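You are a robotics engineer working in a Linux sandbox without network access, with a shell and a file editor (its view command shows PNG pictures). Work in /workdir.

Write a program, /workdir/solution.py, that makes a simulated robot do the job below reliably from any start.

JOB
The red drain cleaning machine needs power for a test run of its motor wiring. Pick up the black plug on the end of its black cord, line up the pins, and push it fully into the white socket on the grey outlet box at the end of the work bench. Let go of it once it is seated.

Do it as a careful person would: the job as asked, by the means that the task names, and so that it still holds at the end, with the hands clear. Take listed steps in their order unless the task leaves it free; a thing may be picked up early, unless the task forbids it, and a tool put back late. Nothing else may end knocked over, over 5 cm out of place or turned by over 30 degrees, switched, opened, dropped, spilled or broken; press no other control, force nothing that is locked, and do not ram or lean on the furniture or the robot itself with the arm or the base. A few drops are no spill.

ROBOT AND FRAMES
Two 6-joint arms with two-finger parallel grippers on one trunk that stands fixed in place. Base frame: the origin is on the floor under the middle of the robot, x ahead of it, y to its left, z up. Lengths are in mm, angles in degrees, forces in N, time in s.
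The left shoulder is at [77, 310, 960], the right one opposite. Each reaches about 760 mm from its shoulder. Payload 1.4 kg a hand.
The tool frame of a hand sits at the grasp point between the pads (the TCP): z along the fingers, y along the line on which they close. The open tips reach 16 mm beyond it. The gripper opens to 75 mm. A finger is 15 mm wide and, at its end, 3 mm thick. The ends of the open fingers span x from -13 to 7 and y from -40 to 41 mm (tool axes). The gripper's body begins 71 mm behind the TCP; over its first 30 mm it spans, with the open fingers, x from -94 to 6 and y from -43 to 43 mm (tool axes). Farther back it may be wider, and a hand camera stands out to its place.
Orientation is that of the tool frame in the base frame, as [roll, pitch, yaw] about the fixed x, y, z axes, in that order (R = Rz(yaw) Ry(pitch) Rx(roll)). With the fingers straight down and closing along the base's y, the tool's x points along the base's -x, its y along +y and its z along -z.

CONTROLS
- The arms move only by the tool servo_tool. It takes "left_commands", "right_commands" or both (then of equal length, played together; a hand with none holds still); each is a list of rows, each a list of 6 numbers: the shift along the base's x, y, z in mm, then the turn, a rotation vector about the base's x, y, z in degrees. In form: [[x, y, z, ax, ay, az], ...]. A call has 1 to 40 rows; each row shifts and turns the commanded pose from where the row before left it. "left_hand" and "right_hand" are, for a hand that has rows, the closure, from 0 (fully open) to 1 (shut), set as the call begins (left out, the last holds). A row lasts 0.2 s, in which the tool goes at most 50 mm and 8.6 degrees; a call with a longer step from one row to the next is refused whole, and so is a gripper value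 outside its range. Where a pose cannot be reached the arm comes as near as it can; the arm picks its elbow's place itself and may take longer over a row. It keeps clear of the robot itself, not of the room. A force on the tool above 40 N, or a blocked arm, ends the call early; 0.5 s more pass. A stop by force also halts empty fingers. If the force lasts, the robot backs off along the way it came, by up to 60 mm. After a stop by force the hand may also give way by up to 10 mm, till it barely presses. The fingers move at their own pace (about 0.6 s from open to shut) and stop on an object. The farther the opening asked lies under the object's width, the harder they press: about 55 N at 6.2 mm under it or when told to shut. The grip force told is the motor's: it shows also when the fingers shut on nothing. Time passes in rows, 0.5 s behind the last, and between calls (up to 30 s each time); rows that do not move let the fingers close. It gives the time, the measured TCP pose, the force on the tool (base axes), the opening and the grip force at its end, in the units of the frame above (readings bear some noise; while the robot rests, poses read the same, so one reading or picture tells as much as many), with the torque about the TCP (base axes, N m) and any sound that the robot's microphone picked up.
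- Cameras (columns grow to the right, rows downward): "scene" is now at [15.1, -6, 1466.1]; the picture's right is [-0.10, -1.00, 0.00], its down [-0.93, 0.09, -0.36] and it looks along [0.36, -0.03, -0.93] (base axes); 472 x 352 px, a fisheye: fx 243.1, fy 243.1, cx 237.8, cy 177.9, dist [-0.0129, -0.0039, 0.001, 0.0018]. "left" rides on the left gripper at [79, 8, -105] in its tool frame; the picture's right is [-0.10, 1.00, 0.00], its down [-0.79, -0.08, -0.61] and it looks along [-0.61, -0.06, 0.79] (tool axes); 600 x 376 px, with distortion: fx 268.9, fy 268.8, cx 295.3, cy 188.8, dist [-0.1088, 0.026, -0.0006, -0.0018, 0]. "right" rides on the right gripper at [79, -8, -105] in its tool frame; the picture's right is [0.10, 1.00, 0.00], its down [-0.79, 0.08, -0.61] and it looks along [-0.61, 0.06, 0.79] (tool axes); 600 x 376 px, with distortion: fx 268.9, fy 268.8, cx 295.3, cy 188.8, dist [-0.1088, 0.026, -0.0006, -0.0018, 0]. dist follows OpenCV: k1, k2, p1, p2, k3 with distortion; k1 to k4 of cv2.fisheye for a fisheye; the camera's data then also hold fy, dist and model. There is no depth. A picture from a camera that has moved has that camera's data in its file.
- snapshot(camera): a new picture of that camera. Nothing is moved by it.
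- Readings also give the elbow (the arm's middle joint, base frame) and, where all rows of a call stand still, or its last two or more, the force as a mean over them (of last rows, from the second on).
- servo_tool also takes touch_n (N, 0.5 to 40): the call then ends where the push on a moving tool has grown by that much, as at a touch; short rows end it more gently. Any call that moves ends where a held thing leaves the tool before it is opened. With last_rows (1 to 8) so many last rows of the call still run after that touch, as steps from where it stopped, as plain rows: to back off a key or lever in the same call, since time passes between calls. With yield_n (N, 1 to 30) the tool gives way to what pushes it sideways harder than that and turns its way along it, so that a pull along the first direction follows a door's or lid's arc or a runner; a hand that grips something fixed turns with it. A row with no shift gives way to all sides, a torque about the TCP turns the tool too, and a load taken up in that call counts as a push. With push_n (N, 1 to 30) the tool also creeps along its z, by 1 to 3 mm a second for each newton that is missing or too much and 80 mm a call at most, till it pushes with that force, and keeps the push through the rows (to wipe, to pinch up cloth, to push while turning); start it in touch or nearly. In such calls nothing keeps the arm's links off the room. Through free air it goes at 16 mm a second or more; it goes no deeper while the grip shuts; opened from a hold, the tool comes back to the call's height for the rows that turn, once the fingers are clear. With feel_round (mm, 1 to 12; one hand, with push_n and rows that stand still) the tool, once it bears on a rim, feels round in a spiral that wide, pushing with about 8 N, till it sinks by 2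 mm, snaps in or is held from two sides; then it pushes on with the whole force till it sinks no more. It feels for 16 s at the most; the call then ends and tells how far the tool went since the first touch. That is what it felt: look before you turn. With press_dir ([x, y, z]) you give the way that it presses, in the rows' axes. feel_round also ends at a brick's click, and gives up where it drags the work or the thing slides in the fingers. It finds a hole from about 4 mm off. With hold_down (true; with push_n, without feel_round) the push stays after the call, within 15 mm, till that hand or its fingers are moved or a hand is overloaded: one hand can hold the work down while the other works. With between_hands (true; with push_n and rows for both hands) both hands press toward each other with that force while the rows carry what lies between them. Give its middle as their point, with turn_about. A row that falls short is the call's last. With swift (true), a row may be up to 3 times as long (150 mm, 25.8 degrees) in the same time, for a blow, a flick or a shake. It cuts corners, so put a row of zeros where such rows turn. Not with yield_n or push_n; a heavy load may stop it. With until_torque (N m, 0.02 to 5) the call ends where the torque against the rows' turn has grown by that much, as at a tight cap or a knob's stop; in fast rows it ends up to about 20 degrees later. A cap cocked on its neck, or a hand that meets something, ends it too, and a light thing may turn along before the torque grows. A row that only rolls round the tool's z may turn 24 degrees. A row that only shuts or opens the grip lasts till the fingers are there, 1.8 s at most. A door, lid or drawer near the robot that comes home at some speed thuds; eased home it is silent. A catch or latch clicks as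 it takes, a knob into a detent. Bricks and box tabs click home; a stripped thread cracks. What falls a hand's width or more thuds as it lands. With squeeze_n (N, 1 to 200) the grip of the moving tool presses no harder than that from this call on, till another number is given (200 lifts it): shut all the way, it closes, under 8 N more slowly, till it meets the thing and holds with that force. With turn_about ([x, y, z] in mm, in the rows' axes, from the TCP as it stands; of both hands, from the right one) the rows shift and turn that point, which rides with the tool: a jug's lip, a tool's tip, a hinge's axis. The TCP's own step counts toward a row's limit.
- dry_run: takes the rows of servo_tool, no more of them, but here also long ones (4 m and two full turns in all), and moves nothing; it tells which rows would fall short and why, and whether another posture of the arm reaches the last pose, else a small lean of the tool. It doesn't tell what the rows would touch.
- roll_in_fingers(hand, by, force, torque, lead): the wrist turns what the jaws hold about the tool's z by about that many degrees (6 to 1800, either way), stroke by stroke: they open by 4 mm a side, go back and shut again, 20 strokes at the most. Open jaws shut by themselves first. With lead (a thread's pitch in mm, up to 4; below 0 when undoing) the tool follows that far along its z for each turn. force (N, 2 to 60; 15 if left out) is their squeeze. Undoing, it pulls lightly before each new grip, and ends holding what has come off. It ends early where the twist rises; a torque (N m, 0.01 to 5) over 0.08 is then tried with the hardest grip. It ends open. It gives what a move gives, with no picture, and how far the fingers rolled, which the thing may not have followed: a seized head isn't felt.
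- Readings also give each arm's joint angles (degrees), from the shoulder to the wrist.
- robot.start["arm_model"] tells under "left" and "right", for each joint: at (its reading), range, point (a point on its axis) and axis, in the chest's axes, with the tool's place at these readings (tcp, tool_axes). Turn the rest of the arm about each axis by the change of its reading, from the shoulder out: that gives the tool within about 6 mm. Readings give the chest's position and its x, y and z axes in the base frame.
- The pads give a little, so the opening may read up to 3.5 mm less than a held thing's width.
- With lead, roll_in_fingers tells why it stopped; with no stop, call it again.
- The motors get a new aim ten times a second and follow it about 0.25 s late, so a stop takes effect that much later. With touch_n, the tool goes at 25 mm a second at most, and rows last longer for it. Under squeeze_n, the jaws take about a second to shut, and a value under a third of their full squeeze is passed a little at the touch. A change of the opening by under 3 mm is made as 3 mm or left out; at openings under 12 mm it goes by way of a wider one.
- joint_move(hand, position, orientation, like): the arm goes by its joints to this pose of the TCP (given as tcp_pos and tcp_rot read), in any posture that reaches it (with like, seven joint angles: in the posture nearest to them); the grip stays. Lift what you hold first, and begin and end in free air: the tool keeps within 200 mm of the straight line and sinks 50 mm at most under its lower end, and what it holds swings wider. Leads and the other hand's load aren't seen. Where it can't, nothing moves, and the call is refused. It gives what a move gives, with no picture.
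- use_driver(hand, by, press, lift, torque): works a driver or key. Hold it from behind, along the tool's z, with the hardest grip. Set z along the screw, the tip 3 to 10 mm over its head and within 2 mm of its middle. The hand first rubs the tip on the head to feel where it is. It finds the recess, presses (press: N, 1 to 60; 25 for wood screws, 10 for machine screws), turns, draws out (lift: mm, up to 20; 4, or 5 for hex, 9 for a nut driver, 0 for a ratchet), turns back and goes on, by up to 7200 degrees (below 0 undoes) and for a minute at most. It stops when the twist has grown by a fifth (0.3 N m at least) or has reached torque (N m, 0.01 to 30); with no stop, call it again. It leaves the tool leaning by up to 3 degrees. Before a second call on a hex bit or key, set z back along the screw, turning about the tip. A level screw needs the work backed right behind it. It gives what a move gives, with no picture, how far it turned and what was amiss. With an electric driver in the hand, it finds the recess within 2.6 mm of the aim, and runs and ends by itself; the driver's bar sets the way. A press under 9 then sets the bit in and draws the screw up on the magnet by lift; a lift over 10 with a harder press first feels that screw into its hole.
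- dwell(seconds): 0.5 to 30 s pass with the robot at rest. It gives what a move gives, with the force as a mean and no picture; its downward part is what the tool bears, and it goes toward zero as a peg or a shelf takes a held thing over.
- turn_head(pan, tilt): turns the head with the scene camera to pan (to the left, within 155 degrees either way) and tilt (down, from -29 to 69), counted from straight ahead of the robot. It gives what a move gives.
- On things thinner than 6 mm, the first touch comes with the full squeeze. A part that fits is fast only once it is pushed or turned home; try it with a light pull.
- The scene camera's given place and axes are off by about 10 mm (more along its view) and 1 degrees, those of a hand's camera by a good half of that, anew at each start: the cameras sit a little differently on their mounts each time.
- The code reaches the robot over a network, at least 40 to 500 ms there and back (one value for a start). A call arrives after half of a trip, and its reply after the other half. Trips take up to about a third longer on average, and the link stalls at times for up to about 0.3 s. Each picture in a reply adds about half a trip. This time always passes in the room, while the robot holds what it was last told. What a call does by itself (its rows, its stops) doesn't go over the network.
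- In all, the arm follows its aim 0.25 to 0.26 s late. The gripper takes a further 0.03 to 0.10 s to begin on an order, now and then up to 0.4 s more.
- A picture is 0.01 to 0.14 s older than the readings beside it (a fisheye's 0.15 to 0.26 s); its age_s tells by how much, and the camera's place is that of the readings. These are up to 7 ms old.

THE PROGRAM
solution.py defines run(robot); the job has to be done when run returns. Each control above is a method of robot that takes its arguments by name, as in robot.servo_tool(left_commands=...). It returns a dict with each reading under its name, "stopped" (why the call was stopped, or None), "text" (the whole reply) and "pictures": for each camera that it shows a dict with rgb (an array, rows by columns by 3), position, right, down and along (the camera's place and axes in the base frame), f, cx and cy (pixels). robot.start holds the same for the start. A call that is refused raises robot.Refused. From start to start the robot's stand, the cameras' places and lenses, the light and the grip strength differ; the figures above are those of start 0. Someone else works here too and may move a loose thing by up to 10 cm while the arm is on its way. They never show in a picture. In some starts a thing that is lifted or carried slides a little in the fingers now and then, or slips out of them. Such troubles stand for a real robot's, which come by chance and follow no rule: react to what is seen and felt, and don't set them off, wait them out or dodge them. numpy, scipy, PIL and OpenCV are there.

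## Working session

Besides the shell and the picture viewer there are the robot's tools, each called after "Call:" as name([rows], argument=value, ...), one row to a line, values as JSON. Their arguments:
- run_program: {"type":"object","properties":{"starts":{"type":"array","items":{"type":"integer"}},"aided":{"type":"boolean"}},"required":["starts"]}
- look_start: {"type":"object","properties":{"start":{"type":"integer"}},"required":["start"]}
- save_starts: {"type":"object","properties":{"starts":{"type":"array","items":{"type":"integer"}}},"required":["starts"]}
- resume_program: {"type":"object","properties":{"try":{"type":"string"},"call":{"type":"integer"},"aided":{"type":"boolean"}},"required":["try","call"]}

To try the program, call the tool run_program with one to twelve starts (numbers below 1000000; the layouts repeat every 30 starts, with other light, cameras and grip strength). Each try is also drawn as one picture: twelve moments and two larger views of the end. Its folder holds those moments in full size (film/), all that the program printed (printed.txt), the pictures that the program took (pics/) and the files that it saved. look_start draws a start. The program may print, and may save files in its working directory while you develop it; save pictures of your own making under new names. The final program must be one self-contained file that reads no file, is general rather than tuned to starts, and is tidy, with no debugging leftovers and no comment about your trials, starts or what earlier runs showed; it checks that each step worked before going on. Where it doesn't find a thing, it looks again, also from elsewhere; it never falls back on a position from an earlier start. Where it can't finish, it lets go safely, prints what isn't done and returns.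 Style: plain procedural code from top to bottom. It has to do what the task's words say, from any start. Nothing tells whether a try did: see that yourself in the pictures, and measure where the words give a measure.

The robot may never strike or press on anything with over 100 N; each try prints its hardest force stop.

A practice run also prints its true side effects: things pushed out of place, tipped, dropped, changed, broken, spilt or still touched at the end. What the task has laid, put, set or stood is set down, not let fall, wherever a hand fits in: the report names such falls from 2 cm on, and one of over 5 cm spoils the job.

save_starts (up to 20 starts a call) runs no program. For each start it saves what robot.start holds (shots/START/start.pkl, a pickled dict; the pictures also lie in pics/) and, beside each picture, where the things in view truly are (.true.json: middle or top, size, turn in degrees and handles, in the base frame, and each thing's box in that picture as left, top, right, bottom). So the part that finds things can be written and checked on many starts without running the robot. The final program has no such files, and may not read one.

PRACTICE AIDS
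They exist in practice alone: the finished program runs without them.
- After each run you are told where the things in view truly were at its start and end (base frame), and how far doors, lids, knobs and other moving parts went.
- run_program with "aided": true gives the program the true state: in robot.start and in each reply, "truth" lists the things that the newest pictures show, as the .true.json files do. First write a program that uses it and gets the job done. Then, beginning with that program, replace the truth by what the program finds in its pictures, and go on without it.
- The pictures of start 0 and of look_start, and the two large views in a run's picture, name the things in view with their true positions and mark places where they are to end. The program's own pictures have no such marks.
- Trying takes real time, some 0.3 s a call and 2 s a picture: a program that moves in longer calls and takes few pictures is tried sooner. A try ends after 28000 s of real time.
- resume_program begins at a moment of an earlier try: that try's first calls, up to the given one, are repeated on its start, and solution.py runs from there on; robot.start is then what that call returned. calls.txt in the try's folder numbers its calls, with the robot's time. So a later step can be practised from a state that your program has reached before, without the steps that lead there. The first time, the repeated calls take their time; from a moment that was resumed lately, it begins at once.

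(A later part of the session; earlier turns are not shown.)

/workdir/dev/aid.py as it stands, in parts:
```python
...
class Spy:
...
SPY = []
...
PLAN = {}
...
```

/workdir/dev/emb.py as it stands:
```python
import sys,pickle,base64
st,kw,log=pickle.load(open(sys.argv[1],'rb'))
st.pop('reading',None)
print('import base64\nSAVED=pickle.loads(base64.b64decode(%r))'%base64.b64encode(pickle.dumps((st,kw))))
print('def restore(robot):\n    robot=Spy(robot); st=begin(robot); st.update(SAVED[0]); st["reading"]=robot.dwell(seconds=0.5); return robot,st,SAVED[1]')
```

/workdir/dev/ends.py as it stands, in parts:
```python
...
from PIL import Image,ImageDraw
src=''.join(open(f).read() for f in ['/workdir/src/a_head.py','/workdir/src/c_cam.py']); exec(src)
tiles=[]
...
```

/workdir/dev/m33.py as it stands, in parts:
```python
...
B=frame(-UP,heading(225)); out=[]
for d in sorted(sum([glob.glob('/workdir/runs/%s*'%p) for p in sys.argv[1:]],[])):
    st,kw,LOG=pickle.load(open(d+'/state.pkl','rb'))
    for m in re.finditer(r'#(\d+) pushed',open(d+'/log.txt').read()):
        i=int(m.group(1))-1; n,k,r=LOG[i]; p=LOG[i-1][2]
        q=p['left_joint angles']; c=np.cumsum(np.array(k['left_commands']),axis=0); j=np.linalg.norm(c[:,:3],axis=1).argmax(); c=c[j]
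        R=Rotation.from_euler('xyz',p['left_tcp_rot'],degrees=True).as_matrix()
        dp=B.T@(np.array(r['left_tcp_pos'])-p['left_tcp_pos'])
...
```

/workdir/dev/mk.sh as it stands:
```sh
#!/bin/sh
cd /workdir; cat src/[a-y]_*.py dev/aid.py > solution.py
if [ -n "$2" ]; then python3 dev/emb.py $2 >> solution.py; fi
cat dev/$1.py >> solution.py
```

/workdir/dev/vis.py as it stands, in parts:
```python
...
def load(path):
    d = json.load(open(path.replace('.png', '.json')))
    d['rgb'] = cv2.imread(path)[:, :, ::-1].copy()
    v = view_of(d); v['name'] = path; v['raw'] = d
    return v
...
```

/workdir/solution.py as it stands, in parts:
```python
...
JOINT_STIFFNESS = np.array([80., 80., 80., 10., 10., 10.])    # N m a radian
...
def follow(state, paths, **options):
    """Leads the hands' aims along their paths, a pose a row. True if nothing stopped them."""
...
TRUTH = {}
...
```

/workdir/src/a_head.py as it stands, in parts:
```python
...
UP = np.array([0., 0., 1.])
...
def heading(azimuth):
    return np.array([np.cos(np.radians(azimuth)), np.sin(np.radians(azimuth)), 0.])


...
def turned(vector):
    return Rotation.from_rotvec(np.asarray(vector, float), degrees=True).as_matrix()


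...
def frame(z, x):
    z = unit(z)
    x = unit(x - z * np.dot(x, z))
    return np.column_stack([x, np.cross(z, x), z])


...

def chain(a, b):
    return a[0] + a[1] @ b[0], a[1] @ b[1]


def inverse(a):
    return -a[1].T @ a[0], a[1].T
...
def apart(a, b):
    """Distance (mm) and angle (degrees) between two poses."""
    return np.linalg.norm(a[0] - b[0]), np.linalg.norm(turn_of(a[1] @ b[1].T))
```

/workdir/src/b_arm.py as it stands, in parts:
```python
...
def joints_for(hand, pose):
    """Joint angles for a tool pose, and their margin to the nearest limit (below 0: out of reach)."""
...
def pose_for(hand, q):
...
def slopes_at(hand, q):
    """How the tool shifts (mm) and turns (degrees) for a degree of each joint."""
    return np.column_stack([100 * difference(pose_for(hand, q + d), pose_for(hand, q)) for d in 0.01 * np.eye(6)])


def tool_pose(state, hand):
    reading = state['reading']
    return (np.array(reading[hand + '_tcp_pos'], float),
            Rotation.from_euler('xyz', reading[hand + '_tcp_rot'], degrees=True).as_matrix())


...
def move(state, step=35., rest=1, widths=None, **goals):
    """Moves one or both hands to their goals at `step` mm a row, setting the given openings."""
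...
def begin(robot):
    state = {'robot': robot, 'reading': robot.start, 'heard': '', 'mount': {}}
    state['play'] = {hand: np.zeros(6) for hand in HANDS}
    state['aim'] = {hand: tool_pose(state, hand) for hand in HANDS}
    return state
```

```bash
cd /workdir; python3 - <<'E'
import pickle,numpy as np
from scipy.spatial.transform import Rotation
src=''.join(open('/workdir/src/'+n).read() for n in ('a_head.py','b_arm.py')); exec(src)
np.set_printoptions(suppress=True,linewidth=200,precision=1)
B=frame(-UP,heading(225))
st,kw,LOG=pickle.load(open('/workdir/runs/044_start214/state.pkl','rb'))
for i in range(110,168):
    n,k,r=LOG[i]
    if n!='servo_tool': print(i+1,n,k); continue
    c=np.sum(k.get('left_commands',[[0]*6]),axis=0)
    t=[t for t in r.get('truth',[]) if t['name']=='machine plug']
    print(i+1,len(k.get('left_commands',[])),'cmd',B.T@c[:3],c[3:],'pos',B.T@(np.array(r['left_tcp_pos'])-[585,-129,834]),'q',np.array(r['left_joint angles'])[[0,1,3,4,5,6]],'F',B.T@r['left_wrist_force'],(r['stopped'] or '')[30:60])
E
grep 'TRUE' runs/044_start214/log.txt | awk -F'[# ]' '$2>=55 && $2<=175'
```

```text
111 5 cmd [  6.9  -1.9 -31.4] [-3.3 -4.4 -2.5] pos [  0.8  -5.9 -35.8] q [ 38.1  58.1  73.5 -24.6  84.   -3.1] F [-1.4 -8.6  0.9] 
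112 3 cmd [  4.3  -4.7 -11.7] [-1.4 -1.6 -0.9] pos [  3.6  -8.4 -44.1] q [ 38.2  57.7  73.6 -25.7  83.1  -3.4] F [-2.3 -4.2  0.4] 
113 4 cmd [ 1.9 -0.6 21.1] [ 0.5  1.6 -0.1] pos [  4.2  -9.8 -43. ] q [ 38.2  58.1  73.3 -26.2  83.1  -3.2] F [-0.4  6.8 -1. ] 
114 snapshot {'camera': 'left'}
115 snapshot {'camera': 'right'}
116 3 cmd [ 0.4 -1.2 13.2] [-0.4  0.1  0.6] pos [  5.1 -11.3 -29.4] q [ 38.3  60.1  73.  -28.1  83.2  -2.7] F [-1.6  4.8 -1.4] 
117 snapshot {'camera': 'left'}
118 snapshot {'camera': 'right'}
119 5 cmd [-1.9 -1.7 30.1] [-0.4 -0.1 -0.3] pos [  5.7 -14.6  -3.4] q [ 38.3  64.3  72.1 -32.2  83.   -2.6] F [-0.8  5.7 -2.2] 
120 2 cmd [-0.2  5.   7.1] [-0.1  0.3 -0.5] pos [  6.6 -13.1  -2.4] q [ 38.2  64.4  73.4 -35.   82.4  -2.2] F [-1.2 -1.1 -1.7] 
121 2 cmd [-2.6 -2.8  0.5] [1.4 0.8 0.5] pos [  4.5 -13.2   2. ] q [ 38.   64.7  72.1 -31.9  82.3  -2.4] F [-1.1  6.5 -0.5] 
122 snapshot {'camera': 'right'}
123 3 cmd [  1.5 -12.8   9.3] [-0.6  1.1  0.5] pos [  3.  -29.    1.7] q [ 38.1  68.4  65.  -29.6  82.6  -1.5] F [-0.4 12.6 -5.3] 
124 4 cmd [-0.3 14.5  8.4] [-3.5 -2.6 -4.3] pos [  9.6 -22.9 -12.4] q [ 37.2  66.8  71.4 -40.6  77.3   0.1] F [ 0.8  3.  -9.1] 
125 4 cmd [-5.2 -6.2 21.6] [6.4 3.7 4.4] pos [  1.6 -30.7   1.4] q [ 37.8  68.9  64.4 -30.   81.9  -1. ] F [-0.1  7.1 -7.8] 
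126 snapshot {'camera': 'right'}
127 4 cmd [ 1.6 15.9  8.2] [-4.1 -2.5 -4.6] pos [ 10.3 -23.  -12.4] q [ 37.1  67.   71.4 -41.1  76.6  -0.3] F [  0.8   2.2 -13.7] 
128 5 cmd [-6.  -5.2 21.9] [6.6 4.  5. ] pos [  0.7 -31.    1. ] q [ 37.8  69.   64.6 -30.7  82.2  -1. ] F [  0.8  10.1 -12.4] 
129 4 cmd [ 2.9 16.8  7.5] [-4.4 -2.6 -4.6] pos [  7.8 -22.3 -13.2] q [ 36.9  67.1  72.  -42.8  76.6  -0.1] F [  1.6   5.7 -21. ] 
130 snapshot {'camera': 'right'}
131 11 cmd [-10.5 -49.9  68. ] [6.8 9.  6.8] pos [-15.9 -41.1  -6.9] q [ 35.6  71.7  59.5 -31.   78.8   2.4] F [-1.7 -4.2 -1.3] the force on the tool passed i
132 snapshot {'camera': 'right'}
133 6 cmd [ 19.3  30.9 -28.7] [ 6.7 -0.4  1.4] pos [ -0.   -8.1 -18.8] q [ 38.2  60.7  73.6 -28.4  84.7  -2.7] F [-3.  -6.1  0.7] 
134 10 cmd [ -5.  -63.1  41.6] [-2.1  5.9  1.2] pos [-12.9 -78.6 -17.6] q [37.5 89.7 16.  -1.5 84.6  2.5] F [-1.9  4.2 -3.2] 
135 5 cmd [11.7  6.8 24.2] [ 2.3  2.4 -1.3] pos [-10.4 -73.5   7.6] q [37.6 91.1 16.8 -1.2 84.4  2.6] F [-4.8 -2.3 -1.4] 
136 2 cmd [ 6.7 -0.  -4.5] [ 0.4  0.1 -0.7] pos [ -5.2 -72.3  11.4] q [38.  90.8 17.4 -0.5 84.3  2.6] F [-4.3 -3.   0.3] 
137 snapshot {'camera': 'left'}
138 2 cmd [ 1.7  0.1 -0.2] [ 0.2 -0.  -0.2] pos [ -2.6 -72.2   7.9] q [38.2 90.  18.2 -0.3 84.3  2.3] F [-3.9  2.8 -1.8] 
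139 2 cmd [-3.4 -0.1 -0.9] [-0.2 -0.2  0.2] pos [ -3.4 -75.2  -6.7] q [38.2 89.7 16.4  0.5 84.3  2.3] F [-2.8  4.9 -4. ] 
140 5 cmd [ 0.4  7.8 34.8] [ 1.6  2.  -0. ] pos [ -2.1 -71.1  22.5] q [38.2 92.2 16.4 -0.3 84.3  2.3] F [-3.5 -1.8 -4.3] 
141 snapshot {'camera': 'left'}
142 16 cmd [ 13.1 106.4 -80. ] [15.8 18.4 -9.4] pos [22.1 46.3 -6.2] q [37.5 65.3 43.1 31.7 76.1 -4.7] F [-2.3  0.3 -0.3] 
143 16 cmd [ -22.9 -119.9   32.2] [-19.4 -22.5  10.3] pos [ -8.8 -74.6  -0.9] q [37.8 90.6 15.8  0.  84.2  1.7] F [-4.2  1.3 -0.5] 
144 3 cmd [5.2 1.7 7.8] [ 0.2  1.1 -0. ] pos [ -7.4 -72.8   6.8] q [37.8 91.3 15.4  0.7 84.2  2.6] F [-4.1  2.   0.1] 
145 snapshot {'camera': 'left'}
146 2 cmd [3.6 0.  0.2] [ 0.5 -0.3 -0.3] pos [ -3.6 -76.6  -7.8] q [38.2 90.3 15.6  0.  84.5  2.5] F [-3.4  3.7 -4.2] 
147 4 cmd [-1.8  6.3 22.3] [ 1.5  1.9 -0.1] pos [ -2.7 -69.4  29.3] q [38.2 92.3 17.2 -0.6 84.4  2.4] F [-2.8  0.9 -2.1] 
148 7 cmd [ -1.4  -9.1 -47.8] [-2.3 -2.8 -0.2] pos [ -3.4 -68.2  12.1] q [38.1 90.4 16.3  3.2 84.4  2.4] F [-3.8 -3.  -0.3] 
149 snapshot {'camera': 'left'}
150 8 cmd [ -7.7  63.  -29.5] [ 1.1 -6.   0.5] pos [  1.7  -4.7 -11.2] q [ 38.4  60.8  73.5 -26.5  84.9  -2.6] F [-2.1 -3.4 -0.5] 
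151 10 cmd [ -6.7 -66.2  34.8] [-3.1  4.6  0.8] pos [-10.3 -77.   -1.5] q [37.7 90.4 17.6 -3.  84.3  2.1] F [-1.7 -1.3 -0.1] 
152 3 cmd [7.  4.7 8.4] [ 1.4  2.2 -0.5] pos [ -9.  -73.8   3.6] q [37.7 88.5 21.5 -3.8 84.2  2.6] F [-1.8  3.5 -1.1] 
153 4 cmd [ 2.8  5.9 20.8] [ 2.   1.6 -0.2] pos [ -8.2 -74.    4.3] q [37.8 89.6 19.3 -2.4 84.2  2.6] F [-4.   6.4 -3. ] 
154 snapshot {'camera': 'left'}
155 3 cmd [ 2.5  3.8 14. ] [ 1.3  1.2 -0.3] pos [ -7.1 -72.9   4.9] q [37.8 90.7 16.4  0.4 84.2  2.4] F [-2.8  4.8 -4.1] 
156 2 cmd [1.8 0.4 2.1] [ 0.1  0.1 -0.4] pos [ -7.2 -75.4   4.7] q [37.9 89.8 19.5 -3.6 84.2  2.3] F [-4.2 -0.6 -3.2] 
157 2 cmd [1.4 4.3 1.1] [ 1.1  1.4 -0.1] pos [ -5.5 -70.7   5.2] q [37.9 89.9 17.1  1.5 84.   2. ] F [-2.3  5.7 -5.2] 
158 snapshot {'camera': 'left'}
159 4 cmd [-0.3  1.6 19.4] [-0.1  0.5  0.6] pos [ -5.7 -74.7   5.4] q [38.  91.8 15.  -0.2 84.1  2.3] F [-4.   0.8 -4.9] 
160 2 cmd [-0.3  2.3  1.3] [0.6 0.8 0.1] pos [ -5.9 -76.6  -3.5] q [38.  90.8 15.6 -0.8 84.1  2.3] F [-3.1  3.5 -7.1] 
161 4 cmd [ 0.3  7.4 18.8] [1.6 1.9 0.1] pos [-21.3 -77.4  -3.8] q [37.1 90.8 16.8 -3.4 85.6  3.3] F [-2.3  2.8 -0.7] the arm was blocked; the comma
162 snapshot {'camera': 'left'}
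163 4 cmd [16.6  4.5 10.9] [ 2.6  2.1 -2.8] pos [-13.9 -71.9   9.6] q [37.4 90.8 17.  -0.4 84.7  2.4] F [-3.2 -3.2 -0.4] 
164 2 cmd [ 8.1 -0.2 -2.6] [ 0.   0.1 -1. ] pos [ -9.1 -72.5  -0.4] q [37.7 89.4 17.5  0.6 84.2  2.4] F [-3.   3.5 -0.8] 
165 4 cmd [ 3.6  3.4 25.8] [ 1.   1.  -0.3] pos [ -6.4 -75.2   4.6] q [37.9 90.5 17.7 -2.1 84.1  2.2] F [-2.4  6.4 -4. ] 
166 snapshot {'camera': 'left'}
167 8 cmd [-13.4  -5.4 -65.6] [-2.  -2.2  1.6] pos [ -8.1 -69.4 -18.2] q [37.8 84.8 22.1  1.6 84.3  2.4] F [-3.3 -4.1  0.3] 
168 10 cmd [ 11.9 124.  -15. ] [ 7.8  1.6 -1.8] pos [  7.9  46.1 -41.7] q [ 38.4  46.7  87.8 -20.9  84.9  -2.9] F [-3.1 -6.5  1. ] 
#59     TRUE  [2.1,-0.7,-36.0] -135.00 1
#63     TRUE  [-1.4,1.4,-8.0] -134.00 1
#65     TRUE  [0.0,0.0,-2.0] -134.00 1
#66     TRUE  [-3.5,2.1,0.0] -133.00 1
#72     TRUE  [2.1,-0.7,-49.0] -135.00 3
#77     TRUE  [0.7,-0.7,-38.0] -135.00 1
#81     TRUE  [0.0,0.0,-7.0] -136.00 1
#85     TRUE  [0.0,0.0,-4.0] -136.00 2
#87     TRUE  [0.0,0.0,-2.0] -135.00 2
#88     TRUE  [0.0,0.0,-2.0] -135.00 1
#94     TRUE  [4.9,0.7,-47.0] -136.00 1
#98     TRUE  [2.8,-1.4,-38.0] -135.00 0
#102     TRUE  [2.1,-2.1,-9.0] -136.00 1
#106     TRUE  [1.4,-0.0,-6.0] -136.00 1
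#108     TRUE  [0.7,-0.7,-2.0] -136.00 0
#109     TRUE  [0.0,0.0,-2.0] -135.00 1
#115     TRUE  [0.0,2.8,-49.0] -136.00 0
#118     TRUE  [0.7,0.7,-35.0] -135.00 1
#122     TRUE  [0.0,0.0,-4.0] -136.00 1
#126     TRUE  [-4.2,-18.4,-6.0] -136.00 3
#130     TRUE  [4.2,-8.5,-23.0] -140.00 10
#132     TRUE  [-21.9,-27.6,-13.0] -136.00 8
```

```bash
cd /workdir; cat dev/replay.py | head -40; python3 - <<'E'
import pickle,numpy as np
from scipy.spatial.transform import Rotation
src=''.join(open('/workdir/src/'+n).read() for n in ('a_head.py','b_arm.py')); exec(src)
np.set_printoptions(suppress=True,linewidth=200,precision=1)
B=frame(-UP,heading(225))
st,kw,LOG=pickle.load(open('/workdir/runs/044_start214/state.pkl','rb'))
aim=None
for i in range(108,137):
    n,k,r=LOG[i]
    if n!='servo_tool': continue
    tp=tool_pose({'reading':r},'left')
    if r['stopped']: aim=tp
    else:
        for row in k.get('left_commands',[]): aim=(aim[0]+row[:3],turned(row[3:])@aim[1])
    qa=joints_for('left',aim)[0]; q=joints_for('left',tp)[0]
    print(i+1,'aim',B.T@(aim[0]-[585,-129,834]),'qa',qa,'q',q,'qread-q',np.array(r['left_joint angles'])[[0,1,3,4,5,6]]-q, 'rt',np.round(apart(pose_for('left',qa),aim),2))
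E
```

```text
exec(open('/workdir/dev/base.py').read())
OUT=[]
def say(*a):
    f = lambda x: str(np.round(x, 1).tolist()).replace(' ', '') if isinstance(x, np.ndarray) else '%.2f' % x if isinstance(x, (float, np.floating)) else str(x)
    OUT.append(' '.join(map(f,a)))
def sayplug(*a): pass
def tell(*a): pass
def shots(run):
    """snapshots of a run: dicts with call, camera, file, reading, truth"""
    st,kw,log=pickle.load(open('/workdir/runs/%s/state.pkl'%run,'rb'))
    fs=[f for f in sorted(glob.glob('/workdir/runs/%s/pics/*.png'%run)) if not f.split('/')[-1].startswith('000')]
    out=[]; reading=None; truth={}; i=0
    for n,(name,k,rep) in enumerate(log):
        for t in rep.get('truth',[]) or []: truth[t['name']]=t
        if name=='snapshot':
            while k['camera'] not in fs[i]: i+=1
            out.append(dict(call=n+1,camera=k['camera'],file=fs[i],reading=reading,truth=dict(truth))); i+=1
        elif name=='servo_tool': reading=rep
    return st,out
B=frame(-UP,heading(225))
def true_rel(s):
    t=s['truth']['machine plug']; return B.T@(np.array(t['centre'])-s['truth']['bench outlet']['centre']-[0,0,28]), t['yaw']+135, t['tilt']
class Fake:
    def __init__(s): s.next={}
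    def snapshot(s,camera):
        f=s.next[camera]['file']; d=json.load(open(f.replace('.png','.json'))); d['rgb']=cv2.imread(f)[:,:,::-1].copy(); return {'pictures':{camera:d}}
def at(st,*ss):
    st['robot']=st.get('robot') or Fake()
    for s in ss: st['robot'].next[s['camera']]=s
    st['reading']=ss[0]['reading']; return st
def view_at(st,s):
    v=take_view(at(st,s),s['camera']); v['name']=s['file']; return v
109 aim [  4.5 -12.2   5.1] qa [ 38.3  64.8  72.  -31.3  83.5  -2.6] q [ 38.3  64.8  72.  -31.3  83.5  -2.6] qread-q [-0.   0.   0.  -0.1  0.   0. ] rt [0. 0.]
110 aim [  4.  -12.5 -42.9] qa [ 38.6  58.7  72.1 -25.6  84.6  -2.7] q [ 38.2  61.1  70.3 -20.5  85.1  -2.3] qread-q [ 0.   0.   0.  -0.  -0.  -0.1] rt [0. 0.]
111 aim [ 10.9 -14.5 -74.3] qa [ 38.6  55.9  75.1 -31.2  82.3  -3.4] q [ 38.1  58.1  73.5 -24.6  84.   -3.1] qread-q [-0. -0.  0.  0.  0.  0.] rt [0. 0.]
112 aim [ 15.2 -19.2 -85.9] qa [ 38.9  55.9  74.3 -32.5  81.6  -3.4] q [ 38.2  57.7  73.6 -25.7  83.1  -3.4] qread-q [ 0. -0.  0.  0. -0. -0.] rt [0. 0.]
113 aim [ 17.1 -19.8 -64.8] qa [ 39.   58.2  73.6 -32.6  81.6  -2.8] q [ 38.2  58.1  73.3 -26.1  83.   -3.2] qread-q [-0.  -0.   0.  -0.1  0.1  0. ] rt [0. 0.]
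116 aim [ 17.5 -20.9 -51.6] qa [ 39.1  60.1  73.5 -34.7  82.2  -2.3] q [ 38.3  60.1  73.  -28.   83.3  -2.6] qread-q [-0.  -0.   0.  -0.1 -0.1 -0.1] rt [0. 0.]
119 aim [ 15.6 -22.7 -21.5] qa [ 38.8  64.6  72.5 -38.5  81.6  -2.1] q [ 38.3  64.3  72.  -32.1  82.9  -2.6] qread-q [-0.  -0.   0.1 -0.1  0.1  0. ] rt [0. 0.]
120 aim [ 15.4 -17.7 -14.5] qa [ 38.6  64.6  74.3 -40.2  80.8  -2. ] q [ 38.2  64.4  73.5 -35.   82.4  -2.2] qread-q [-0.   0.  -0.1 -0.   0.   0. ] rt [0. 0.]
121 aim [ 12.7 -20.5 -14. ] qa [ 38.6  64.9  72.2 -36.9  81.4  -2.5] q [ 38.1  64.7  71.9 -31.8  82.4  -2.4] qread-q [-0.1 -0.   0.2 -0.1 -0.1  0. ] rt [0. 0.]
123 aim [ 14.2 -33.3  -4.7] qa [ 38.9  68.9  65.8 -34.2  82.   -1.2] q [ 38.1  68.4  65.  -29.6  82.6  -1.5] qread-q [ 0. -0. -0.  0.  0.  0.] rt [0. 0.]
124 aim [ 13.9 -18.7   3.7] qa [ 37.3  68.9  73.  -45.7  76.1  -0.9] q [ 37.2  66.8  71.4 -40.7  77.3   0.1] qread-q [-0.  -0.  -0.   0.1 -0.   0. ] rt [0. 0.]
125 aim [  8.6 -25.   25.3] qa [ 38.4  70.9  66.5 -34.   81.9  -2.7] q [ 37.8  69.   64.3 -30.   81.8  -1. ] qread-q [ 0.  -0.1  0.1  0.   0.1  0. ] rt [0. 0.]
127 aim [10.2 -9.  33.5] qa [ 36.9  70.9  74.2 -46.3  75.6  -2.2] q [ 37.1  67.   71.4 -41.1  76.5  -0.3] qread-q [-0.   0.  -0.   0.   0.1  0. ] rt [0. 0.]
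128 aim [  4.2 -14.2  55.4] qa [ 38.1  72.7  67.8 -34.1  82.2  -3.7] q [ 37.8  69.   64.5 -30.7  82.2  -1. ] qread-q [-0.  -0.   0.1 -0.  -0.   0. ] rt [0. 0.]
129 aim [ 7.1  2.6 62.9] qa [ 36.6  72.7  75.8 -46.9  75.9  -3.2] q [ 36.9  67.1  72.  -42.8  76.6  -0.1] qread-q [-0.  0. -0. -0. -0.  0.] rt [0. 0.]
131 aim [-15.9 -41.1  -6.9] qa [ 35.6  71.8  59.5 -31.1  78.8   2.4] q [ 35.6  71.8  59.5 -31.1  78.8   2.4] qread-q [-0.  -0.1  0.   0.1 -0.   0. ] rt [0. 0.]
133 aim [  3.4 -10.1 -35.6] qa [ 38.3  59.1  73.8 -28.3  84.   -2.3] q [ 38.2  60.7  73.7 -28.4  84.7  -2.7] qread-q [-0.   0.  -0.1  0.   0.   0. ] rt [0. 0.]
134 aim [ -1.7 -73.3   6. ] qa [38.1 91.9 14.1  1.4 83.4  3.1] q [37.6 89.1 17.2 -2.2 84.7  2.5] qread-q [-0.1  0.6 -1.2  0.7 -0.1  0. ] rt [0. 0.]
135 aim [ 10.  -66.4  30.1] qa [38.8 91.9 16.8  2.  83.1  2.6] q [37.6 90.1 18.7 -2.2 84.3  2.6] qread-q [-0.   1.  -1.9  1.   0.1  0. ] rt [0. 0.]
136 aim [ 16.7 -66.4  25.6] qa [39.3 91.6 16.1  3.4 83.   2.4] q [38.  91.3 16.3  0.1 84.3  2.6] qread-q [-0.  -0.5  1.1 -0.6 -0.   0. ] rt [0. 0.]
```

```bash
cd /workdir; for r in 045_start214 046_start214 047_start112 048_start124; do echo $r; cat runs/$r/printed.txt | cut -c1-220; done; cat src/c_cam.py
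```

```text
045_start214
3 lead 40 dp [0.5 0.4 2. ] dq [ 0.   0.1 -0.3  0.7 -0.1  0.1] F [-1.1  6.9 -6.2] T [ 0.04  0.31 -0.1 ] None 
6 lead 80 dp [1.5 0.2 3.9] dq [ 0.1  0.3 -0.9  1.8  0.   0.1] F [ -0.8  10.1 -10.6] T [ 0.07  0.17 -0.15] None 
9 lead 120 dp [-1.8 -0.7  0. ] dq [-0.2  0.2 -0.7  0.9  0.2  1.4] F [ 0.7  3.8 -1.4] T [ 0.06  0.18 -0.14] None stopped in row 4 (left hand): the arm was blo
046_start214
q [ 38.4  64.5  71.6 -30.   83.4  -3.1]
0 lead 0 [-0.  0.  0.] tau [0.85 0.16 0.18] dp [0. 0. 0.] F [-2.4  3.  -1.6] None 
2 lead 27 [0.9 0.7 2.3] tau [2.99 1.53 0.83] dp [0.6 0.3 1.1] F [-1.5  2.8 -4.9] None 
4 lead 54 [1.8 1.4 4.4] tau [3.69 2.14 1.1 ] dp [1.2 0.5 2.3] F [-1.8  1.6 -5.8] None 
6 lead 80 [2.7 1.8 7. ] tau [4.47 2.22 1.18] dp [1.3 1.1 3.4] F [-0.8  4.2 -7.5] None 
7 lead 93 [3.1 2.5 7.7] tau [5.87 2.39 1.31] dp [1.8 0.8 4.2] F [ -1.6   8.8 -10.5] None 
k [np.float64(46.4), np.float64(34.6), np.float64(4.2)]
047_start112
q [ 38.7  51.5  90.  -30.3  84.1  -5.6]
0 [-0.  0. -0.] tau [1.8 1.2 0.7] dp [-0.1 -0.1  0. ] F [-2.4  0.8 -2.8]  
3 [1.2 0.9 3.6] tau [3.6 1.3 0.8] dp [0.2 0.2 1.5] F [-2.9  5.9 -6.7]  
6 [2.4 2.  6.5] tau [5.6 2.1 1.3] dp [0.8 0.8 3.1] F [ -1.7   8.5 -10.5]  
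9 [3.9 3.3 9.8] tau [1.  0.1 0.1] dp [-2.8 -0.9 -0.7] F [-0.2  2.6 -2. ]  stopped in row 4 (left hand): the arm was blo
048_start124
q [ 38.1  64.9  61.4 -10.3  81.7  -4.7]
0 [0. 0. 0.] tau [1.7 1.1 0.6] dp [0. 0. 0.] F [-2.4  0.1 -2.2]  
3 [1.4 0.7 3.5] tau [4.1 2.7 1.3] dp [0.8 0.6 1.6] F [-2.8  0.8 -6. ]  
6 [2.8 1.4 7. ] tau [5.4 2.5 1. ] dp [1.4 1.1 3.4] F [-0.8  6.9 -9.2]  
9 [ 4.2  2.7 10.6] tau [0.8 0.1 0. ] dp [-2.1 -0.6 -0.2] F [-0.4  3.2 -1.5]  stopped in row 4 (left hand): the arm was blo
# ---------------------------------------------------------------- pictures

DARK, LIGHT, BRASS, GREY, RED = range(5)    # the ways in which a part stands out from what is round it


def view_of(picture):
    """A picture with its camera's pose, and with one map for each way of standing out."""
    rgb = picture['rgb'].astype(np.float32)
    light = rgb.mean(axis=2) / max(np.percentile(rgb, 80), 40.) * 0.75
    soft = cv2.GaussianBlur(rgb, (0, 0), 0.6)
    r, g, b = np.moveaxis(soft / (soft.sum(axis=2, keepdims=True) + 90), 2, 0)
    axes = np.column_stack([picture['right'], picture['down'], picture['along']])
    return {'camera': (np.array(picture['position'], float), Rotation.from_matrix(axes).as_matrix()),
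            'focus': np.array([picture['f'], picture['fy']]), 'centre': np.array([picture['cx'], picture['cy']]),
            'dist': np.array(picture['dist'], float), 'fisheye': picture['model'] == 'fisheye', 'rgb': rgb,
            'maps': np.array([-light, light, 2.5 * ((r + g) / 2 - b), 2.5 * (b - r), 2 * (r - g)], np.float32)}


def pixels_of(view, points):
    """Where points, given in the base frame, show in the picture."""
    x, y, z = np.moveaxis((points - view['camera'][0]) @ view['camera'][1], -1, 0)
    k = view['dist']
    if view['fisheye']:
        side = np.hypot(x, y) + 1e-9
        t = np.arctan2(side, z)
        scale = t * np.polyval([*k[::-1], 1], t * t) / side
        u, v = x * scale, y * scale
    else:
        x, y = x / np.maximum(z, 1), y / np.maximum(z, 1)
        r2 = np.minimum(x * x + y * y, 3)
        scale = np.polyval([k[4], k[1], k[0], 1], r2)
        u = x * scale + 2 * k[2] * x * y + k[3] * (r2 + 2 * x * x)
        v = y * scale + 2 * k[3] * x * y + k[2] * (r2 + 2 * y * y)
    return np.stack([u, v], -1) * view['focus'] + view['centre']


def ray_of(view, pixel):
    matrix = np.diag([*view['focus'], 1.])
    matrix[:2, 2] = view['centre']
    undistort = cv2.fisheye.undistortPoints if view['fisheye'] else cv2.undistortPoints
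    x, y = undistort(np.array(pixel, float).reshape(1, 1, 2), matrix, view['dist']).ravel()
    return view['camera'][1] @ unit([x, y, 1])


def inside(view, pixels, border=0):
    height, width = view['rgb'].shape[:2]
    return ((pixels >= border) & (pixels <= [width - 1 - border, height - 1 - border])).all(axis=-1)


def sampled(image, pixels):
    return ndimage.map_coordinates(image, [pixels[..., 1], pixels[..., 0]], order=1, mode='nearest')


# ---------------------------------------------------------------- fitting a shape's outline to pictures
# A shape is a list of convex parts. A part without a way of standing out only hides others.

def part(points, way=None, weight=1.):
    hull = ConvexHull(points)
    return {'points': hull.points[hull.vertices], 'planes': np.unique(hull.equations.round(6), axis=0),
            'way': way, 'weight': weight}


def block(xs, ys, zs, radius=0.):
    """Corner points of a block between the given limits, rounded by a radius."""
    limits = np.array([xs, ys, zs], float) + [radius, -radius]
    corners = np.array([[x, y, z] for x in limits[0] for y in limits[1] for z in limits[2]])
    if radius == 0:
        return corners
    octant = unit([[i, j, 3 - i - j] for i in range(4) for j in range(4 - i)])
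    return np.vstack([c + radius * octant * np.sign(c - corners.mean(axis=0)) for c in corners])


def rod(x, y, *rings):
    """Points of a round part along z, given by rings of (z, radius)."""
    return np.array([[x, y, z] + radius * heading(a) for z, radius in rings for a in range(0, 360, 20)])


def entry_along(planes, eye, rays):
    """How far along each ray (1: its end) it enters a convex part; infinite where it misses."""
    rate, depth = rays @ planes[:, :3].T, -(planes[:, :3] @ eye + planes[:, 3])
    t = depth / np.where(np.abs(rate) < 1e-9, 1e-9, rate)
    enter, leave = np.where(rate < -1e-9, t, 0).max(axis=1), np.where(rate > -1e-9, t, np.inf).min(axis=1)
    return np.where(enter < leave, enter, np.inf)


def outline(view, shape, pose, spacing=2.):
    """Points on the visible outline of a shape: (points, pixels, outward normals, ways, weights)."""
    eye = placed(inverse(pose), view['camera'][0])
    found = []
    for own in shape:
        if own['way'] is None:
            continue
        seen = placed(chain(inverse(view['camera']), pose), own['points'])
        flat = (seen[:, :2] / np.maximum(seen[:, 2:], 1) * view['focus']).astype(np.float32)
        ring = cv2.convexHull(flat, returnPoints=False).ravel()
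        ring = np.append(ring, ring[0])
        along = np.append(0, np.cumsum(np.linalg.norm(np.diff(flat[ring], axis=0), axis=1)))
        at = np.linspace(0, along[-1], int(np.clip(along[-1] / spacing, 6, 400)), endpoint=False) + 0.3
        points, before, after = (np.column_stack([np.interp(at + d, along, c) for c in own['points'][ring].T])
                                 for d in (0, -0.2, 0.2))
        pixels = pixels_of(view, placed(pose, points))
        tangents = pixels_of(view, placed(pose, after)) - pixels_of(view, placed(pose, before))
        normals = unit(tangents[:, ::-1] * [1, -1] + 1e-12)
        keep = inside(view, pixels, 3)
        for other in shape:
            if other is not own:
                limit = np.inf if other['way'] == own['way'] else 0.998
                keep &= entry_along(other['planes'], eye, points - eye) >= limit
        for other, where in view.get('screens', []):
            start = placed(inverse(where), view['camera'][0])
            keep &= np.isinf(entry_along(other['planes'], start, placed(chain(inverse(where), pose), points) - start))
        count = keep.sum()
        found.append((points[keep], pixels[keep], normals[keep], np.full(count, own['way']), np.full(count, own['weight'])))
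    return [np.concatenate(column) for column in zip(*found)]


def edges_near(view, pixels, normals, ways, reach):
    """For each outline point: how far along its normal the picture's edge lies, and how clear it is (0 to 1)."""
    steps = np.arange(-reach - 1, reach + 1.01, 0.5)
    spots = pixels[:, None] + steps[:, None] * normals[:, None]
    sideways = normals[:, None, ::-1] * [0.8, -0.8]
    profiles = np.zeros(spots.shape[:2])
    for way in np.unique(ways):
        rows = ways == way
        profiles[rows] = sum(sampled(view['maps'][way], spots[rows] + k * sideways[rows]) for k in (-1, 0, 1)) / 3
    fall = -2 * ndimage.gaussian_filter1d(profiles, 1.4, axis=1, order=1, mode='nearest')
    peak = (fall[:, 1:-1] >= fall[:, :-2]) & (fall[:, 1:-1] > fall[:, 2:])
    worth = np.sqrt(np.maximum(fall[:, 1:-1], 0)) * np.exp(-0.5 * (steps[1:-1] / reach) ** 2) * peak
    best, rows = worth.argmax(axis=1) + 1, np.arange(len(pixels))
    a, b, c = fall[rows, best - 1], fall[rows, best], fall[rows, best + 1]
    offsets = steps[best] + np.clip(0.25 * (a - c) / np.minimum(a - 2 * b + c, -1e-9), -0.25, 0.25)
    return offsets, np.clip((b - 0.006) / 0.025, 0, 1) * (worth.max(axis=1) > 0)


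def nudged(pose, change):
    """A pose shifted (mm) and turned (degrees) along its own axes."""
    return chain(pose, (change[:3], turned(change[3:])))


def fit(views, shape, guess, spread, reaches=(8, 6, 4, 3, 2, 2, 2), start=None):
    """The pose at which a shape's outline lies best on the edges of the views, and the share of it that does.

    `spread` tells how far off the guess may be, along and about its own axes.
    """
    pose, share = start or guess, 0.
    trust = np.diag(1 / np.array(spread, float) ** 2)
    for reach in reaches:
        slopes, offsets, weights, wholes = [], [], [], []
        for view in views:
            points, pixels, normals, ways, weight = outline(view, shape, pose)
            offset, clear = edges_near(view, pixels, normals, ways, reach)
            moved = [pixels_of(view, placed(nudged(pose, d), points)) - pixels for d in 0.01 * np.eye(6)]
            slopes.append(100 * np.einsum('kij,ij->ik', moved, normals))
            offsets.append(offset)
            weights.append(clear * weight)
            wholes.append(weight)
        slope, offset, weight, whole = map(np.concatenate, (slopes, offsets, weights, wholes))
        if len(offset) < 12:
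            return pose, 0.
        off = chain(inverse(guess), pose)
        gone, change = np.append(off[0], turn_of(off[1])), np.zeros(6)
        for scale in (1., 0.6, 0.4, 0.3):
            robust = weight / (1 + ((offset - slope @ change) / (scale * reach)) ** 2) ** 2 / (0.25 * reach) ** 2 / 4
            change = np.linalg.solve(slope.T * robust @ slope + trust, slope.T * robust @ offset - trust @ gone)
        share = weight @ (np.abs(offset - slope @ change) < 1) / whole.sum()
        pose = nudged(pose, change)
    return pose, share


def edge_map(view, way, direction):
    """How well each pixel looks like an edge whose outward normal has this direction (in sixteenths of a turn)."""
    known = view.setdefault('edges', {})
    if (way, direction) not in known:
        gy, gx = np.gradient(cv2.GaussianBlur(view['maps'][way], (0, 0), 0.9))
        size = np.hypot(gx, gy) + 1e-6
        nx, ny, _ = heading(direction * 22.5)
        facing = np.maximum(-(gx * nx + gy * ny) / size, 0)
        known[way, direction] = cv2.blur((np.tanh(size / 0.035) * facing ** 4).astype(np.float32), (2, 2))
    return known[way, direction]


def search(view, shape, guesses, window, keep=4):
    """The best poses when each guess is slid over the picture by up to `window` pixels."""
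    results = []
    for guess in guesses:
        _, pixels, normals, ways, weights = outline(view, shape, guess, spacing=3.)
        if len(pixels) < 12:
            continue
        directions = np.round(np.degrees(np.arctan2(normals[:, 1], normals[:, 0])) / 22.5).astype(int) % 16
        total = np.zeros((2 * window + 1,) * 2, np.float32)
        for (u, v), way, direction, weight in zip(np.round(pixels).astype(int) - window, ways, directions, weights):
            patch = edge_map(view, way, direction)[max(v, 0):v + len(total), max(u, 0):u + len(total)]
            total[max(-v, 0):, max(-u, 0):][:patch.shape[0], :patch.shape[1]] += weight * patch
        slide = np.array(np.unravel_index(total.argmax(), total.shape))[::-1] - window
        old, new = ray_of(view, pixels.mean(axis=0)), ray_of(view, pixels.mean(axis=0) + slide)
        swing = turned(np.degrees(np.cross(old, new)))
        eye = view['camera'][0]
        results.append((total.max() / weights.sum(), (eye + swing @ (guess[0] - eye), swing @ guess[1])))
    return [pose for _, pose in sorted(results, key=lambda result: -result[0])[:keep]]


def locate(view, shape, guess, spread, window, rolls=(0,), ranges=(1,)):
    """Searches round a guess, rolled about the line of sight and at several ranges, and fits the best finds."""
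    eye = view['camera'][0]
    sight = guess[0] - eye
    guesses = [(eye + k * sight, turned(roll * unit(sight)) @ guess[1]) for roll in rolls for k in ranges]
    fits = [fit([view], shape, guess, spread, (4, 3, 2, 2, 2), start) for start in search(view, shape, guesses, window)]
    return max(fits, key=lambda result: result[1], default=(guess, 0.))
```

```bash
cd /workdir; cat src/d_shapes.py | head -40; cat > dev/m34.py <<'E'
import pickle,numpy as np,glob,re,sys
src=''.join(open('/workdir/src/'+n).read() for n in ('a_head.py','b_arm.py')); exec(src)
np.set_printoptions(suppress=True,linewidth=200,precision=1)
B=frame(-UP,heading(225)); out=[]
for d in sorted(sum([glob.glob('/workdir/runs/%s*'%p) for p in sys.argv[1:]],[])):
    st,kw,LOG=pickle.load(open(d+'/state.pkl','rb')); txt=open(d+'/log.txt').read()
    for m in re.finditer(r'#(\d+) pushed',txt):
        i=int(m.group(1))-1; n,k,r=LOG[i]; p=LOG[i-1][2]
        held=re.findall(r'held \S+ \S+ \[(\S+?),',txt[:m.start()])[-1]
        R=Rotation.from_euler('xyz',p['left_tcp_rot'],degrees=True).as_matrix()
        out.append((64-float(held),'%s true lean %.0f read %.0f J2 %.0f dur %.1f %s %s'%(d.split('/')[-1].replace('_start',':'),64-float(held),np.degrees(np.arccos(-R[2,2])),p['left_joint angles'][1],r['clock']-p['clock'],'' if r.get('heard') else 'NOSNAP',(r['stopped'] or '')[11:17])))
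out.sort()
for k,(a,l) in enumerate(out):
    if a>69 or 'NOSNAP' in l or 'row' in l or k%5==0: print(l)
E
python3 dev/m34.py 038 039 041 042 043 044
```

```text
# ---------------------------------------------------------------- the things
# The plug's frame lies in its face, with z along the pins and y toward the ground pin.
# The outlet's frame is that of the seated plug.

PLUG = [part(block([-15, 15], [-12, 12], [-34, 0], 4.7), DARK),
        part(rod(0, 0, (-33, 7), (-52.5, 5.6)), DARK),
        part(rod(0, 0, (-52, 4), (-66, 4)), DARK, 0.01),
        part(rod(0, 7.5, (-1, 2.2), (18.4, 2.2)), BRASS),
        part(block([5.4, 7.3], [-5.7, 1.1], [-1, 15.6]), BRASS),
        part(block([-7.3, -5.4], [-5.7, 1.1], [-1, 15.6]), BRASS)]
PLUG_AGAINST_LIGHT = [{**piece, 'way': DARK} for piece in PLUG]
OUTLET = [part(block([-16.5, 16.5], [-13.5, 13.5], [0, 4]), LIGHT),                 # socket
          part(block([-16.5, 16.5], [-53.1, -13], [2.8, 4]), LIGHT),               # plate
          part(block([-8.6, 8.6], [-32.5, -22.7], [-2.6, 2.7]), DARK),             # test button
          part(block([-8.6, 8.6], [-48, -38.2], [-2.6, 2.7]), RED),                # reset button
          part(block([17.9, 33], [-39.3, -31.5], [3.9, 4]), DARK),                 # display
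          part(block([-35.2, 35.2], [-76.6, 37.1], [4.1, 47.3], 4), GREY, 0.5),    # box
          part(block([30, 70], [-32, -8], [14, 90], 8), GREY, 0.001)]              # conduit


def fingers(width):
    """The two fingers in the tool's frame: the tips exactly, the rest roughly and on the large side."""
    tip = np.array([[1, 0, 15.5], [7.6, 0, 15.5], [1, 2.7, 15.2], [7.6, 2.7, 15.2], *block([-32.6, 7.2], [0, 7.7], [-12, -12])])
    root = np.vstack([block([-33.6, 8.2], [-1, 8.7], [-10, -10]), block([-78, 10], [-1, 35], [-55, -55])])
    return [part((points + [0, width / 2, 0]) * [1, side, 1], DARK, weight)
            for side in (-1, 1) for points, weight in ((tip, 1.), (root, 0.001))]


def take_view(state, camera):
    """A new view. A hand's camera is put where its fingertips showed it to be, and they screen off what they hide."""
    reply = state['robot'].snapshot(camera=camera)
    view = view_of(reply['pictures'][camera])
    if camera in state['mount']:
        tool = tool_pose(state, camera)
        view['camera'] = chain(view['camera'], state['mount'][camera])
        view['screens'] = [(finger, tool) for finger in fingers(opening(state, camera) - 1)]
    return view


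def find_mount(state, hand):
042:122 true lean 63 read 63 J2 51 dur 4.2  
042:113 true lean 63 read 67 J2 50 dur 4.3  
042:123 true lean 64 read 62 J2 54 dur 4.2  
044:213 true lean 64 read 62 J2 54 dur 4.5  
044:210 true lean 65 read 66 J2 62 dur 2.7  row 11
038:31 true lean 65 read 70 J2 42 dur 4.3  
038:34 true lean 65 read 65 J2 65 dur 3.0  row 10
042:118 true lean 65 read 66 J2 53 dur 4.3  
043:127 true lean 66 read 62 J2 56 dur 4.3  
043:124 true lean 66 read 64 J2 65 dur 2.6  row 11
038:35 true lean 66 read 67 J2 45 dur 4.2  
041:200 true lean 67 read 70 J2 53 dur 4.6  
042:119 true lean 67 read 69 J2 52 dur 4.3  
044:211 true lean 69 read 73 J2 42 dur 4.3  
038:36 true lean 69 read 75 J2 54 dur 4.3 NOSNAP 
041:205 true lean 70 read 68 J2 52 dur 4.2  
042:114 true lean 70 read 68 J2 54 dur 4.3  
044:214 true lean 70 read 70 J2 64 dur 2.7 NOSNAP row 11
039:40 true lean 71 read 77 J2 50 dur 4.4  
042:120 true lean 72 read 75 J2 62 dur 4.5  
038:36 true lean 72 read 76 J2 55 dur 4.4  
039:36 true lean 72 read 68 J2 53 dur 4.3  
044:214 true lean 73 read 74 J2 64 dur 2.1  row 8 
044:214 true lean 73 read 74 J2 64 dur 2.4 NOSNAP row 9 
044:214 true lean 75 read 75 J2 65 dur 2.4 NOSNAP row 9 
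039:37 true lean 75 read 71 J2 56 dur 4.3  
044:214 true lean 76 read 77 J2 64 dur 2.5 NOSNAP row 10
```

```bash
cd /workdir; python3 - <<'E'
import re
p='src/a_head.py'; s=open(p).read()
s=s.replace('''def chain(a, b):
    return a[0] + a[1] @ b[0], a[1] @ b[1]
''','''def chain(a, b):
    """Pose b, given in the frame a. Its axes are squared up, as rounding errors grow from product to product."""
    R = a[1] @ b[1]
    return a[0] + a[1] @ b[0], 1.5 * R - 0.5 * R @ R.T @ R
''')
open(p,'w').write(s)
E
cat > dev/e24.py <<'E'
def run(robot):
    PLAN.clear()
    robot = Spy(robot); SPY.append(robot)
    state = begin(robot); rest = state['aim']['left']; B = frame(-UP, heading(225)); q0 = joints_for('left', rest)[0]
    print('q', np.round(q0, 1)); X = []; Y = []
    steps = [(0,0,0),(0,0,4),(0,0,8),(0,0,12),(0,0,0),(0,0,-4),(0,0,0),(0,1.5,0),(0,-1.5,0),(0,0,0),(1.5,0,0),(-1.5,0,0),(0,0,0),(1.4,.9,4),(2.8,1.8,8),(2.8,1.8,12),(2.8,2.8,8),(0,0,0)]
    for d in steps:
        qa = q0 + np.array([0, *d, 0, 0])
        move(state, step=24, rest=4, left=pose_for('left', qa)); r = state['reading']
        q = joints_for('left', tool_pose(state, 'left'))[0]; S = slopes_at('left', q)
        tau = -(np.degrees(S[:3].T @ r['left_wrist_force'] / 1000) + S[3:].T @ r['left_wrist_torque'])
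        lead = qa - q; X.append(lead); Y.append(tau)
        print(d, np.round(lead[1:4], 1), np.round(tau[1:4], 1), np.round(B.T @ r['left_wrist_force']), (r['stopped'] or '')[:45])
        if r['stopped']: break
    X = np.array(X); Y = np.array(Y)
    print([round(np.degrees(np.polyfit(X[:, j], Y[:, j], 1)[0]), 1) for j in (1, 2, 3)])
E
sh dev/mk.sh e24; grep -n 'pushed\|pulled' runs/043_start124/log.txt | cut -c1-150
```

```text
35:#66 pushed pos [-318.0,-514.8,-827.7] rot [3.0,-0.8,2.1] F [1.8,24.5,-5.7] stopped in row 11 (left hand): the arm was blocked; the commanded pose i
37:#67 pulled pos [-318.8,-515.1,-831.0] rot [1.7,-0.9,2.2] F [-0.6,-2.7,4.7]  
```

Call:
resume_program(try="043_start124", call=68, aided=true)

```text
start 124: the program ran to its end; ended at 118 s after 16 calls; force stops 0; side effects: mains plug is still touched; mains cord is still touched; picture: runs/049_start124/film.png
truly, at the start (base frame, mm): machine plug middle [641.0, 82.0, 772.0], turned 135.0 degrees; bench outlet middle [585.0, -129.0, 806.0], turned -135.0 degrees; outlet test button middle [605.0, -149.0, 808.0], slid to -0.0 (shut 0.0, open 2.0); outlet reset button middle [616.0, -160.0, 808.0], slid to -0.0 (shut 0.0, open 2.0)
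truly, at the end (base frame, mm): machine plug middle [585.0, -129.0, 834.0], turned -136.0 degrees; bench outlet middle [585.0, -129.0, 806.0], turned -135.0 degrees; outlet test button middle [605.0, -149.0, 808.0], slid to -0.0 (shut 0.0, open 2.0); outlet reset button middle [616.0, -160.0, 808.0], slid to -0.0 (shut 0.0, open 2.0); new motor pulley middle [785.0, -226.0, 835.0], turned to 0.0 degrees (shut 0.0, open 360.0); new motor cord locknut middle [780.0, -106.0, 859.0], turned to 0.0 degrees (shut 0.0, open 3.0); new motor box cover middle [801.0, -52.0, 862.0], turned -135.0 degrees; new motor direction switch middle [830.0, -73.0, 909.0], turned to -0.0 degrees (shut -24.0, open 24.0); new motor middle [865.0, -121.0, 838.0], turned -135.0 degrees; machine cord middle [796.0, 86.0, 903.0]; spanner middle [973.0, 11.0, 764.0], turned -51.0 degrees
truly, parts that move: outlet test button slides from 0 (shut) to 2 (open) mm: -0 at the start, -0 to -0 on the way, -0 at the end; outlet reset button slides from 0 (shut) to 2 (open) mm: -0 at the start, -0 to -0 on the way, -0 at the end; new motor pulley turns from 0 (shut) to 360 (open) degrees: 0 at the start, 0 to 0 on the way, 0 at the end; new motor cord locknut turns from 0 (shut) to 3 (open) degrees: 0 at the start, 0 to 0 on the way, 0 at the end; new motor direction switch turns from -24 (shut) to 24 (open) degrees: -0 at the start, -0 to -0 on the way, -0 at the end
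q [ 38.1  64.7  63.  -12.3  82.1  -4.8]
(0, 0, 0) [ 0.  -0.1  0.1] [ 0.7 -0.5 -0.1] [ 0.  7. -2.] 
(0, 0, 4) [0.  0.1 3.6] [0.7 0.4 0.5] [ 1.  2. -0.] 
(0, 0, 8) [-0.1  0.9  6.1] [0.4 1.3 1. ] [-1. -5.  1.] 
(0, 0, 12) [-0.2  2.2  7.7] [0.8 1.1 1. ] [ 0. -2.  0.] 
(0, 0, 0) [-0.1  0.7 -1.1] [1.7 1.2 0.6] [-1. -0. -2.] 
(0, 0, -4) [ 0.  -0.2 -3.5] [1.9 1.2 0.5] [-1. -0. -3.] 
(0, 0, 0) [ 0.1 -0.3  0.4] [1.4 1.3 0.7] [-1. -2. -2.] 
(0, 1.5, 0) [0.2 0.5 1.4] [1.9 2.1 1.1] [-2. -6. -2.] 
(0, -1.5, 0) [-0.  -1.6  0.3] [ 0.2 -1.5 -0.6] [ 0. 12. -1.] 
(0, 0, 0) [ 0.  -0.1  0.1] [ 0.5 -0.   0.2] [-0.  4. -1.] 
(1.5, 0, 0) [1.4 0.  0.1] [ 1.7 -0.8 -0.5] [ 1. 13. -4.] 
(-1.5, 0, 0) [-1.5  0.3 -0.6] [-0.7  0.4  0.5] [-2. -4.  2.] 
(0, 0, 0) [-0.1  0.6 -0.9] [ 0.6 -1.1 -0.4] [ 1. 11. -2.] 
(1.4, 0.9, 4) [1.3 1.5 2.8] [2.6 1.1 0.6] [ 0.  5. -4.] 
(2.8, 1.8, 8) [2.5 2.9 5.8] [5.8 2.7 1.4] [ 0.  8. -9.] 
(2.8, 1.8, 12) [2.4 3.8 9. ] [0.9 0.8 0.6] [-2.  0. -1.] stopped in row 5 (left hand): the arm was blo
[np.float64(57.3), np.float64(26.5), np.float64(4.9)]
```

```bash
cd /workdir; cat > dev/e25.py <<'E'
def run(robot):
    PLAN.clear()
    robot = Spy(robot); SPY.append(robot)
    state = begin(robot); rest = state['aim']['left']; B = frame(-UP, heading(225)); base = tool_pose(state, 'left')
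    for peak in PEAKS:
        n = int(np.ceil(peak / 3.4)); ramp = list(np.linspace(0, peak, n + 1))
        path = []
        for f in ramp[1:] + [peak] * HOLD_ROWS + ramp[-2::-1] + [0]:
            torques = np.degrees(slopes_at('left', joints_for('left', base)[0])[:3].T @ (B @ [0, BIAS * f, f]) / 1000)
            path.append(pose_for('left', joints_for('left', rest)[0] + np.degrees(torques / JOINT_STIFFNESS) * FACTOR))
        ok = follow(state, {'left': path}); r = state['reading']
        t = TRUTH['machine plug']; d = B.T @ (np.array(t['centre']) - TRUTH['bench outlet']['centre'] - [0, 0, 28])
        print(peak, ok, 'dp', np.round(B.T @ (tool_pose(state, 'left')[0] - base[0]), 1), 'F', np.round(B.T @ r['left_wrist_force']), np.round(d, 1), r.get('heard') or '', (r['stopped'] or '')[11:70])
        if r.get('heard') or not ok: break
    raise SystemExit
E
cat > dev/x.sh <<'E'
cd /workdir; sh dev/mk.sh $1; echo "$2" >> solution.py
E
sed -i '/raise SystemExit/d' dev/e25.py
sh dev/x.sh e25 "PEAKS=(10,13,16,19,22,25); HOLD_ROWS=1; BIAS=0; FACTOR=1"
```

```text
(no output)
```

Call:
resume_program(try="044_start214", call=65, aided=true)

```text
start 214: the program ran to its end; ended at 95 s after 2 calls; force stops 0; side effects: mains plug is still touched; mains cord is still touched; picture: runs/050_start214/film.png
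truly, at the start (base frame, mm): machine plug middle [641.0, 82.0, 772.0], turned 135.0 degrees; bench outlet middle [585.0, -129.0, 806.0], turned -135.0 degrees; outlet test button middle [605.0, -149.0, 808.0], slid to -0.0 (shut 0.0, open 2.0); outlet reset button middle [616.0, -161.0, 808.0], slid to -0.0 (shut 0.0, open 2.0)
truly, at the end (base frame, mm): machine plug middle [585.0, -129.0, 834.0], turned -134.0 degrees; bench outlet middle [585.0, -129.0, 806.0], turned -135.0 degrees; outlet test button middle [605.0, -149.0, 808.0], slid to -0.0 (shut 0.0, open 2.0); outlet reset button middle [616.0, -161.0, 808.0], slid to -0.0 (shut 0.0, open 2.0); new motor pulley middle [785.0, -226.0, 835.0], turned to 0.0 degrees (shut 0.0, open 360.0); new motor box cover middle [801.0, -52.0, 862.0], turned -135.0 degrees; new motor middle [865.0, -121.0, 838.0], turned -135.0 degrees; machine cord middle [795.0, 93.0, 905.0]; spanner middle [973.0, 11.0, 764.0], turned -51.0 degrees
truly, parts that move: outlet test button slides from 0 (shut) to 2 (open) mm: -0 at the start, -0 to -0 on the way, -0 at the end; outlet reset button slides from 0 (shut) to 2 (open) mm: -0 at the start, -0 to -0 on the way, -0 at the end; new motor pulley turns from 0 (shut) to 360 (open) degrees: 0 at the start, 0 to 0 on the way, 0 at the end
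10 True dp [ 0.1 -0.5 -0.2] F [-3. -1. -2.] [ 0.  0. -2.]  
13 True dp [ 0.  -0.1  1.4] F [-3. -4.  0.] [0. 0. 0.] snap
```

```bash
cd /workdir; sh dev/x.sh e25 "PEAKS=(21,); HOLD_ROWS=2; BIAS=0; FACTOR=1"
```

```text
(no output)
```

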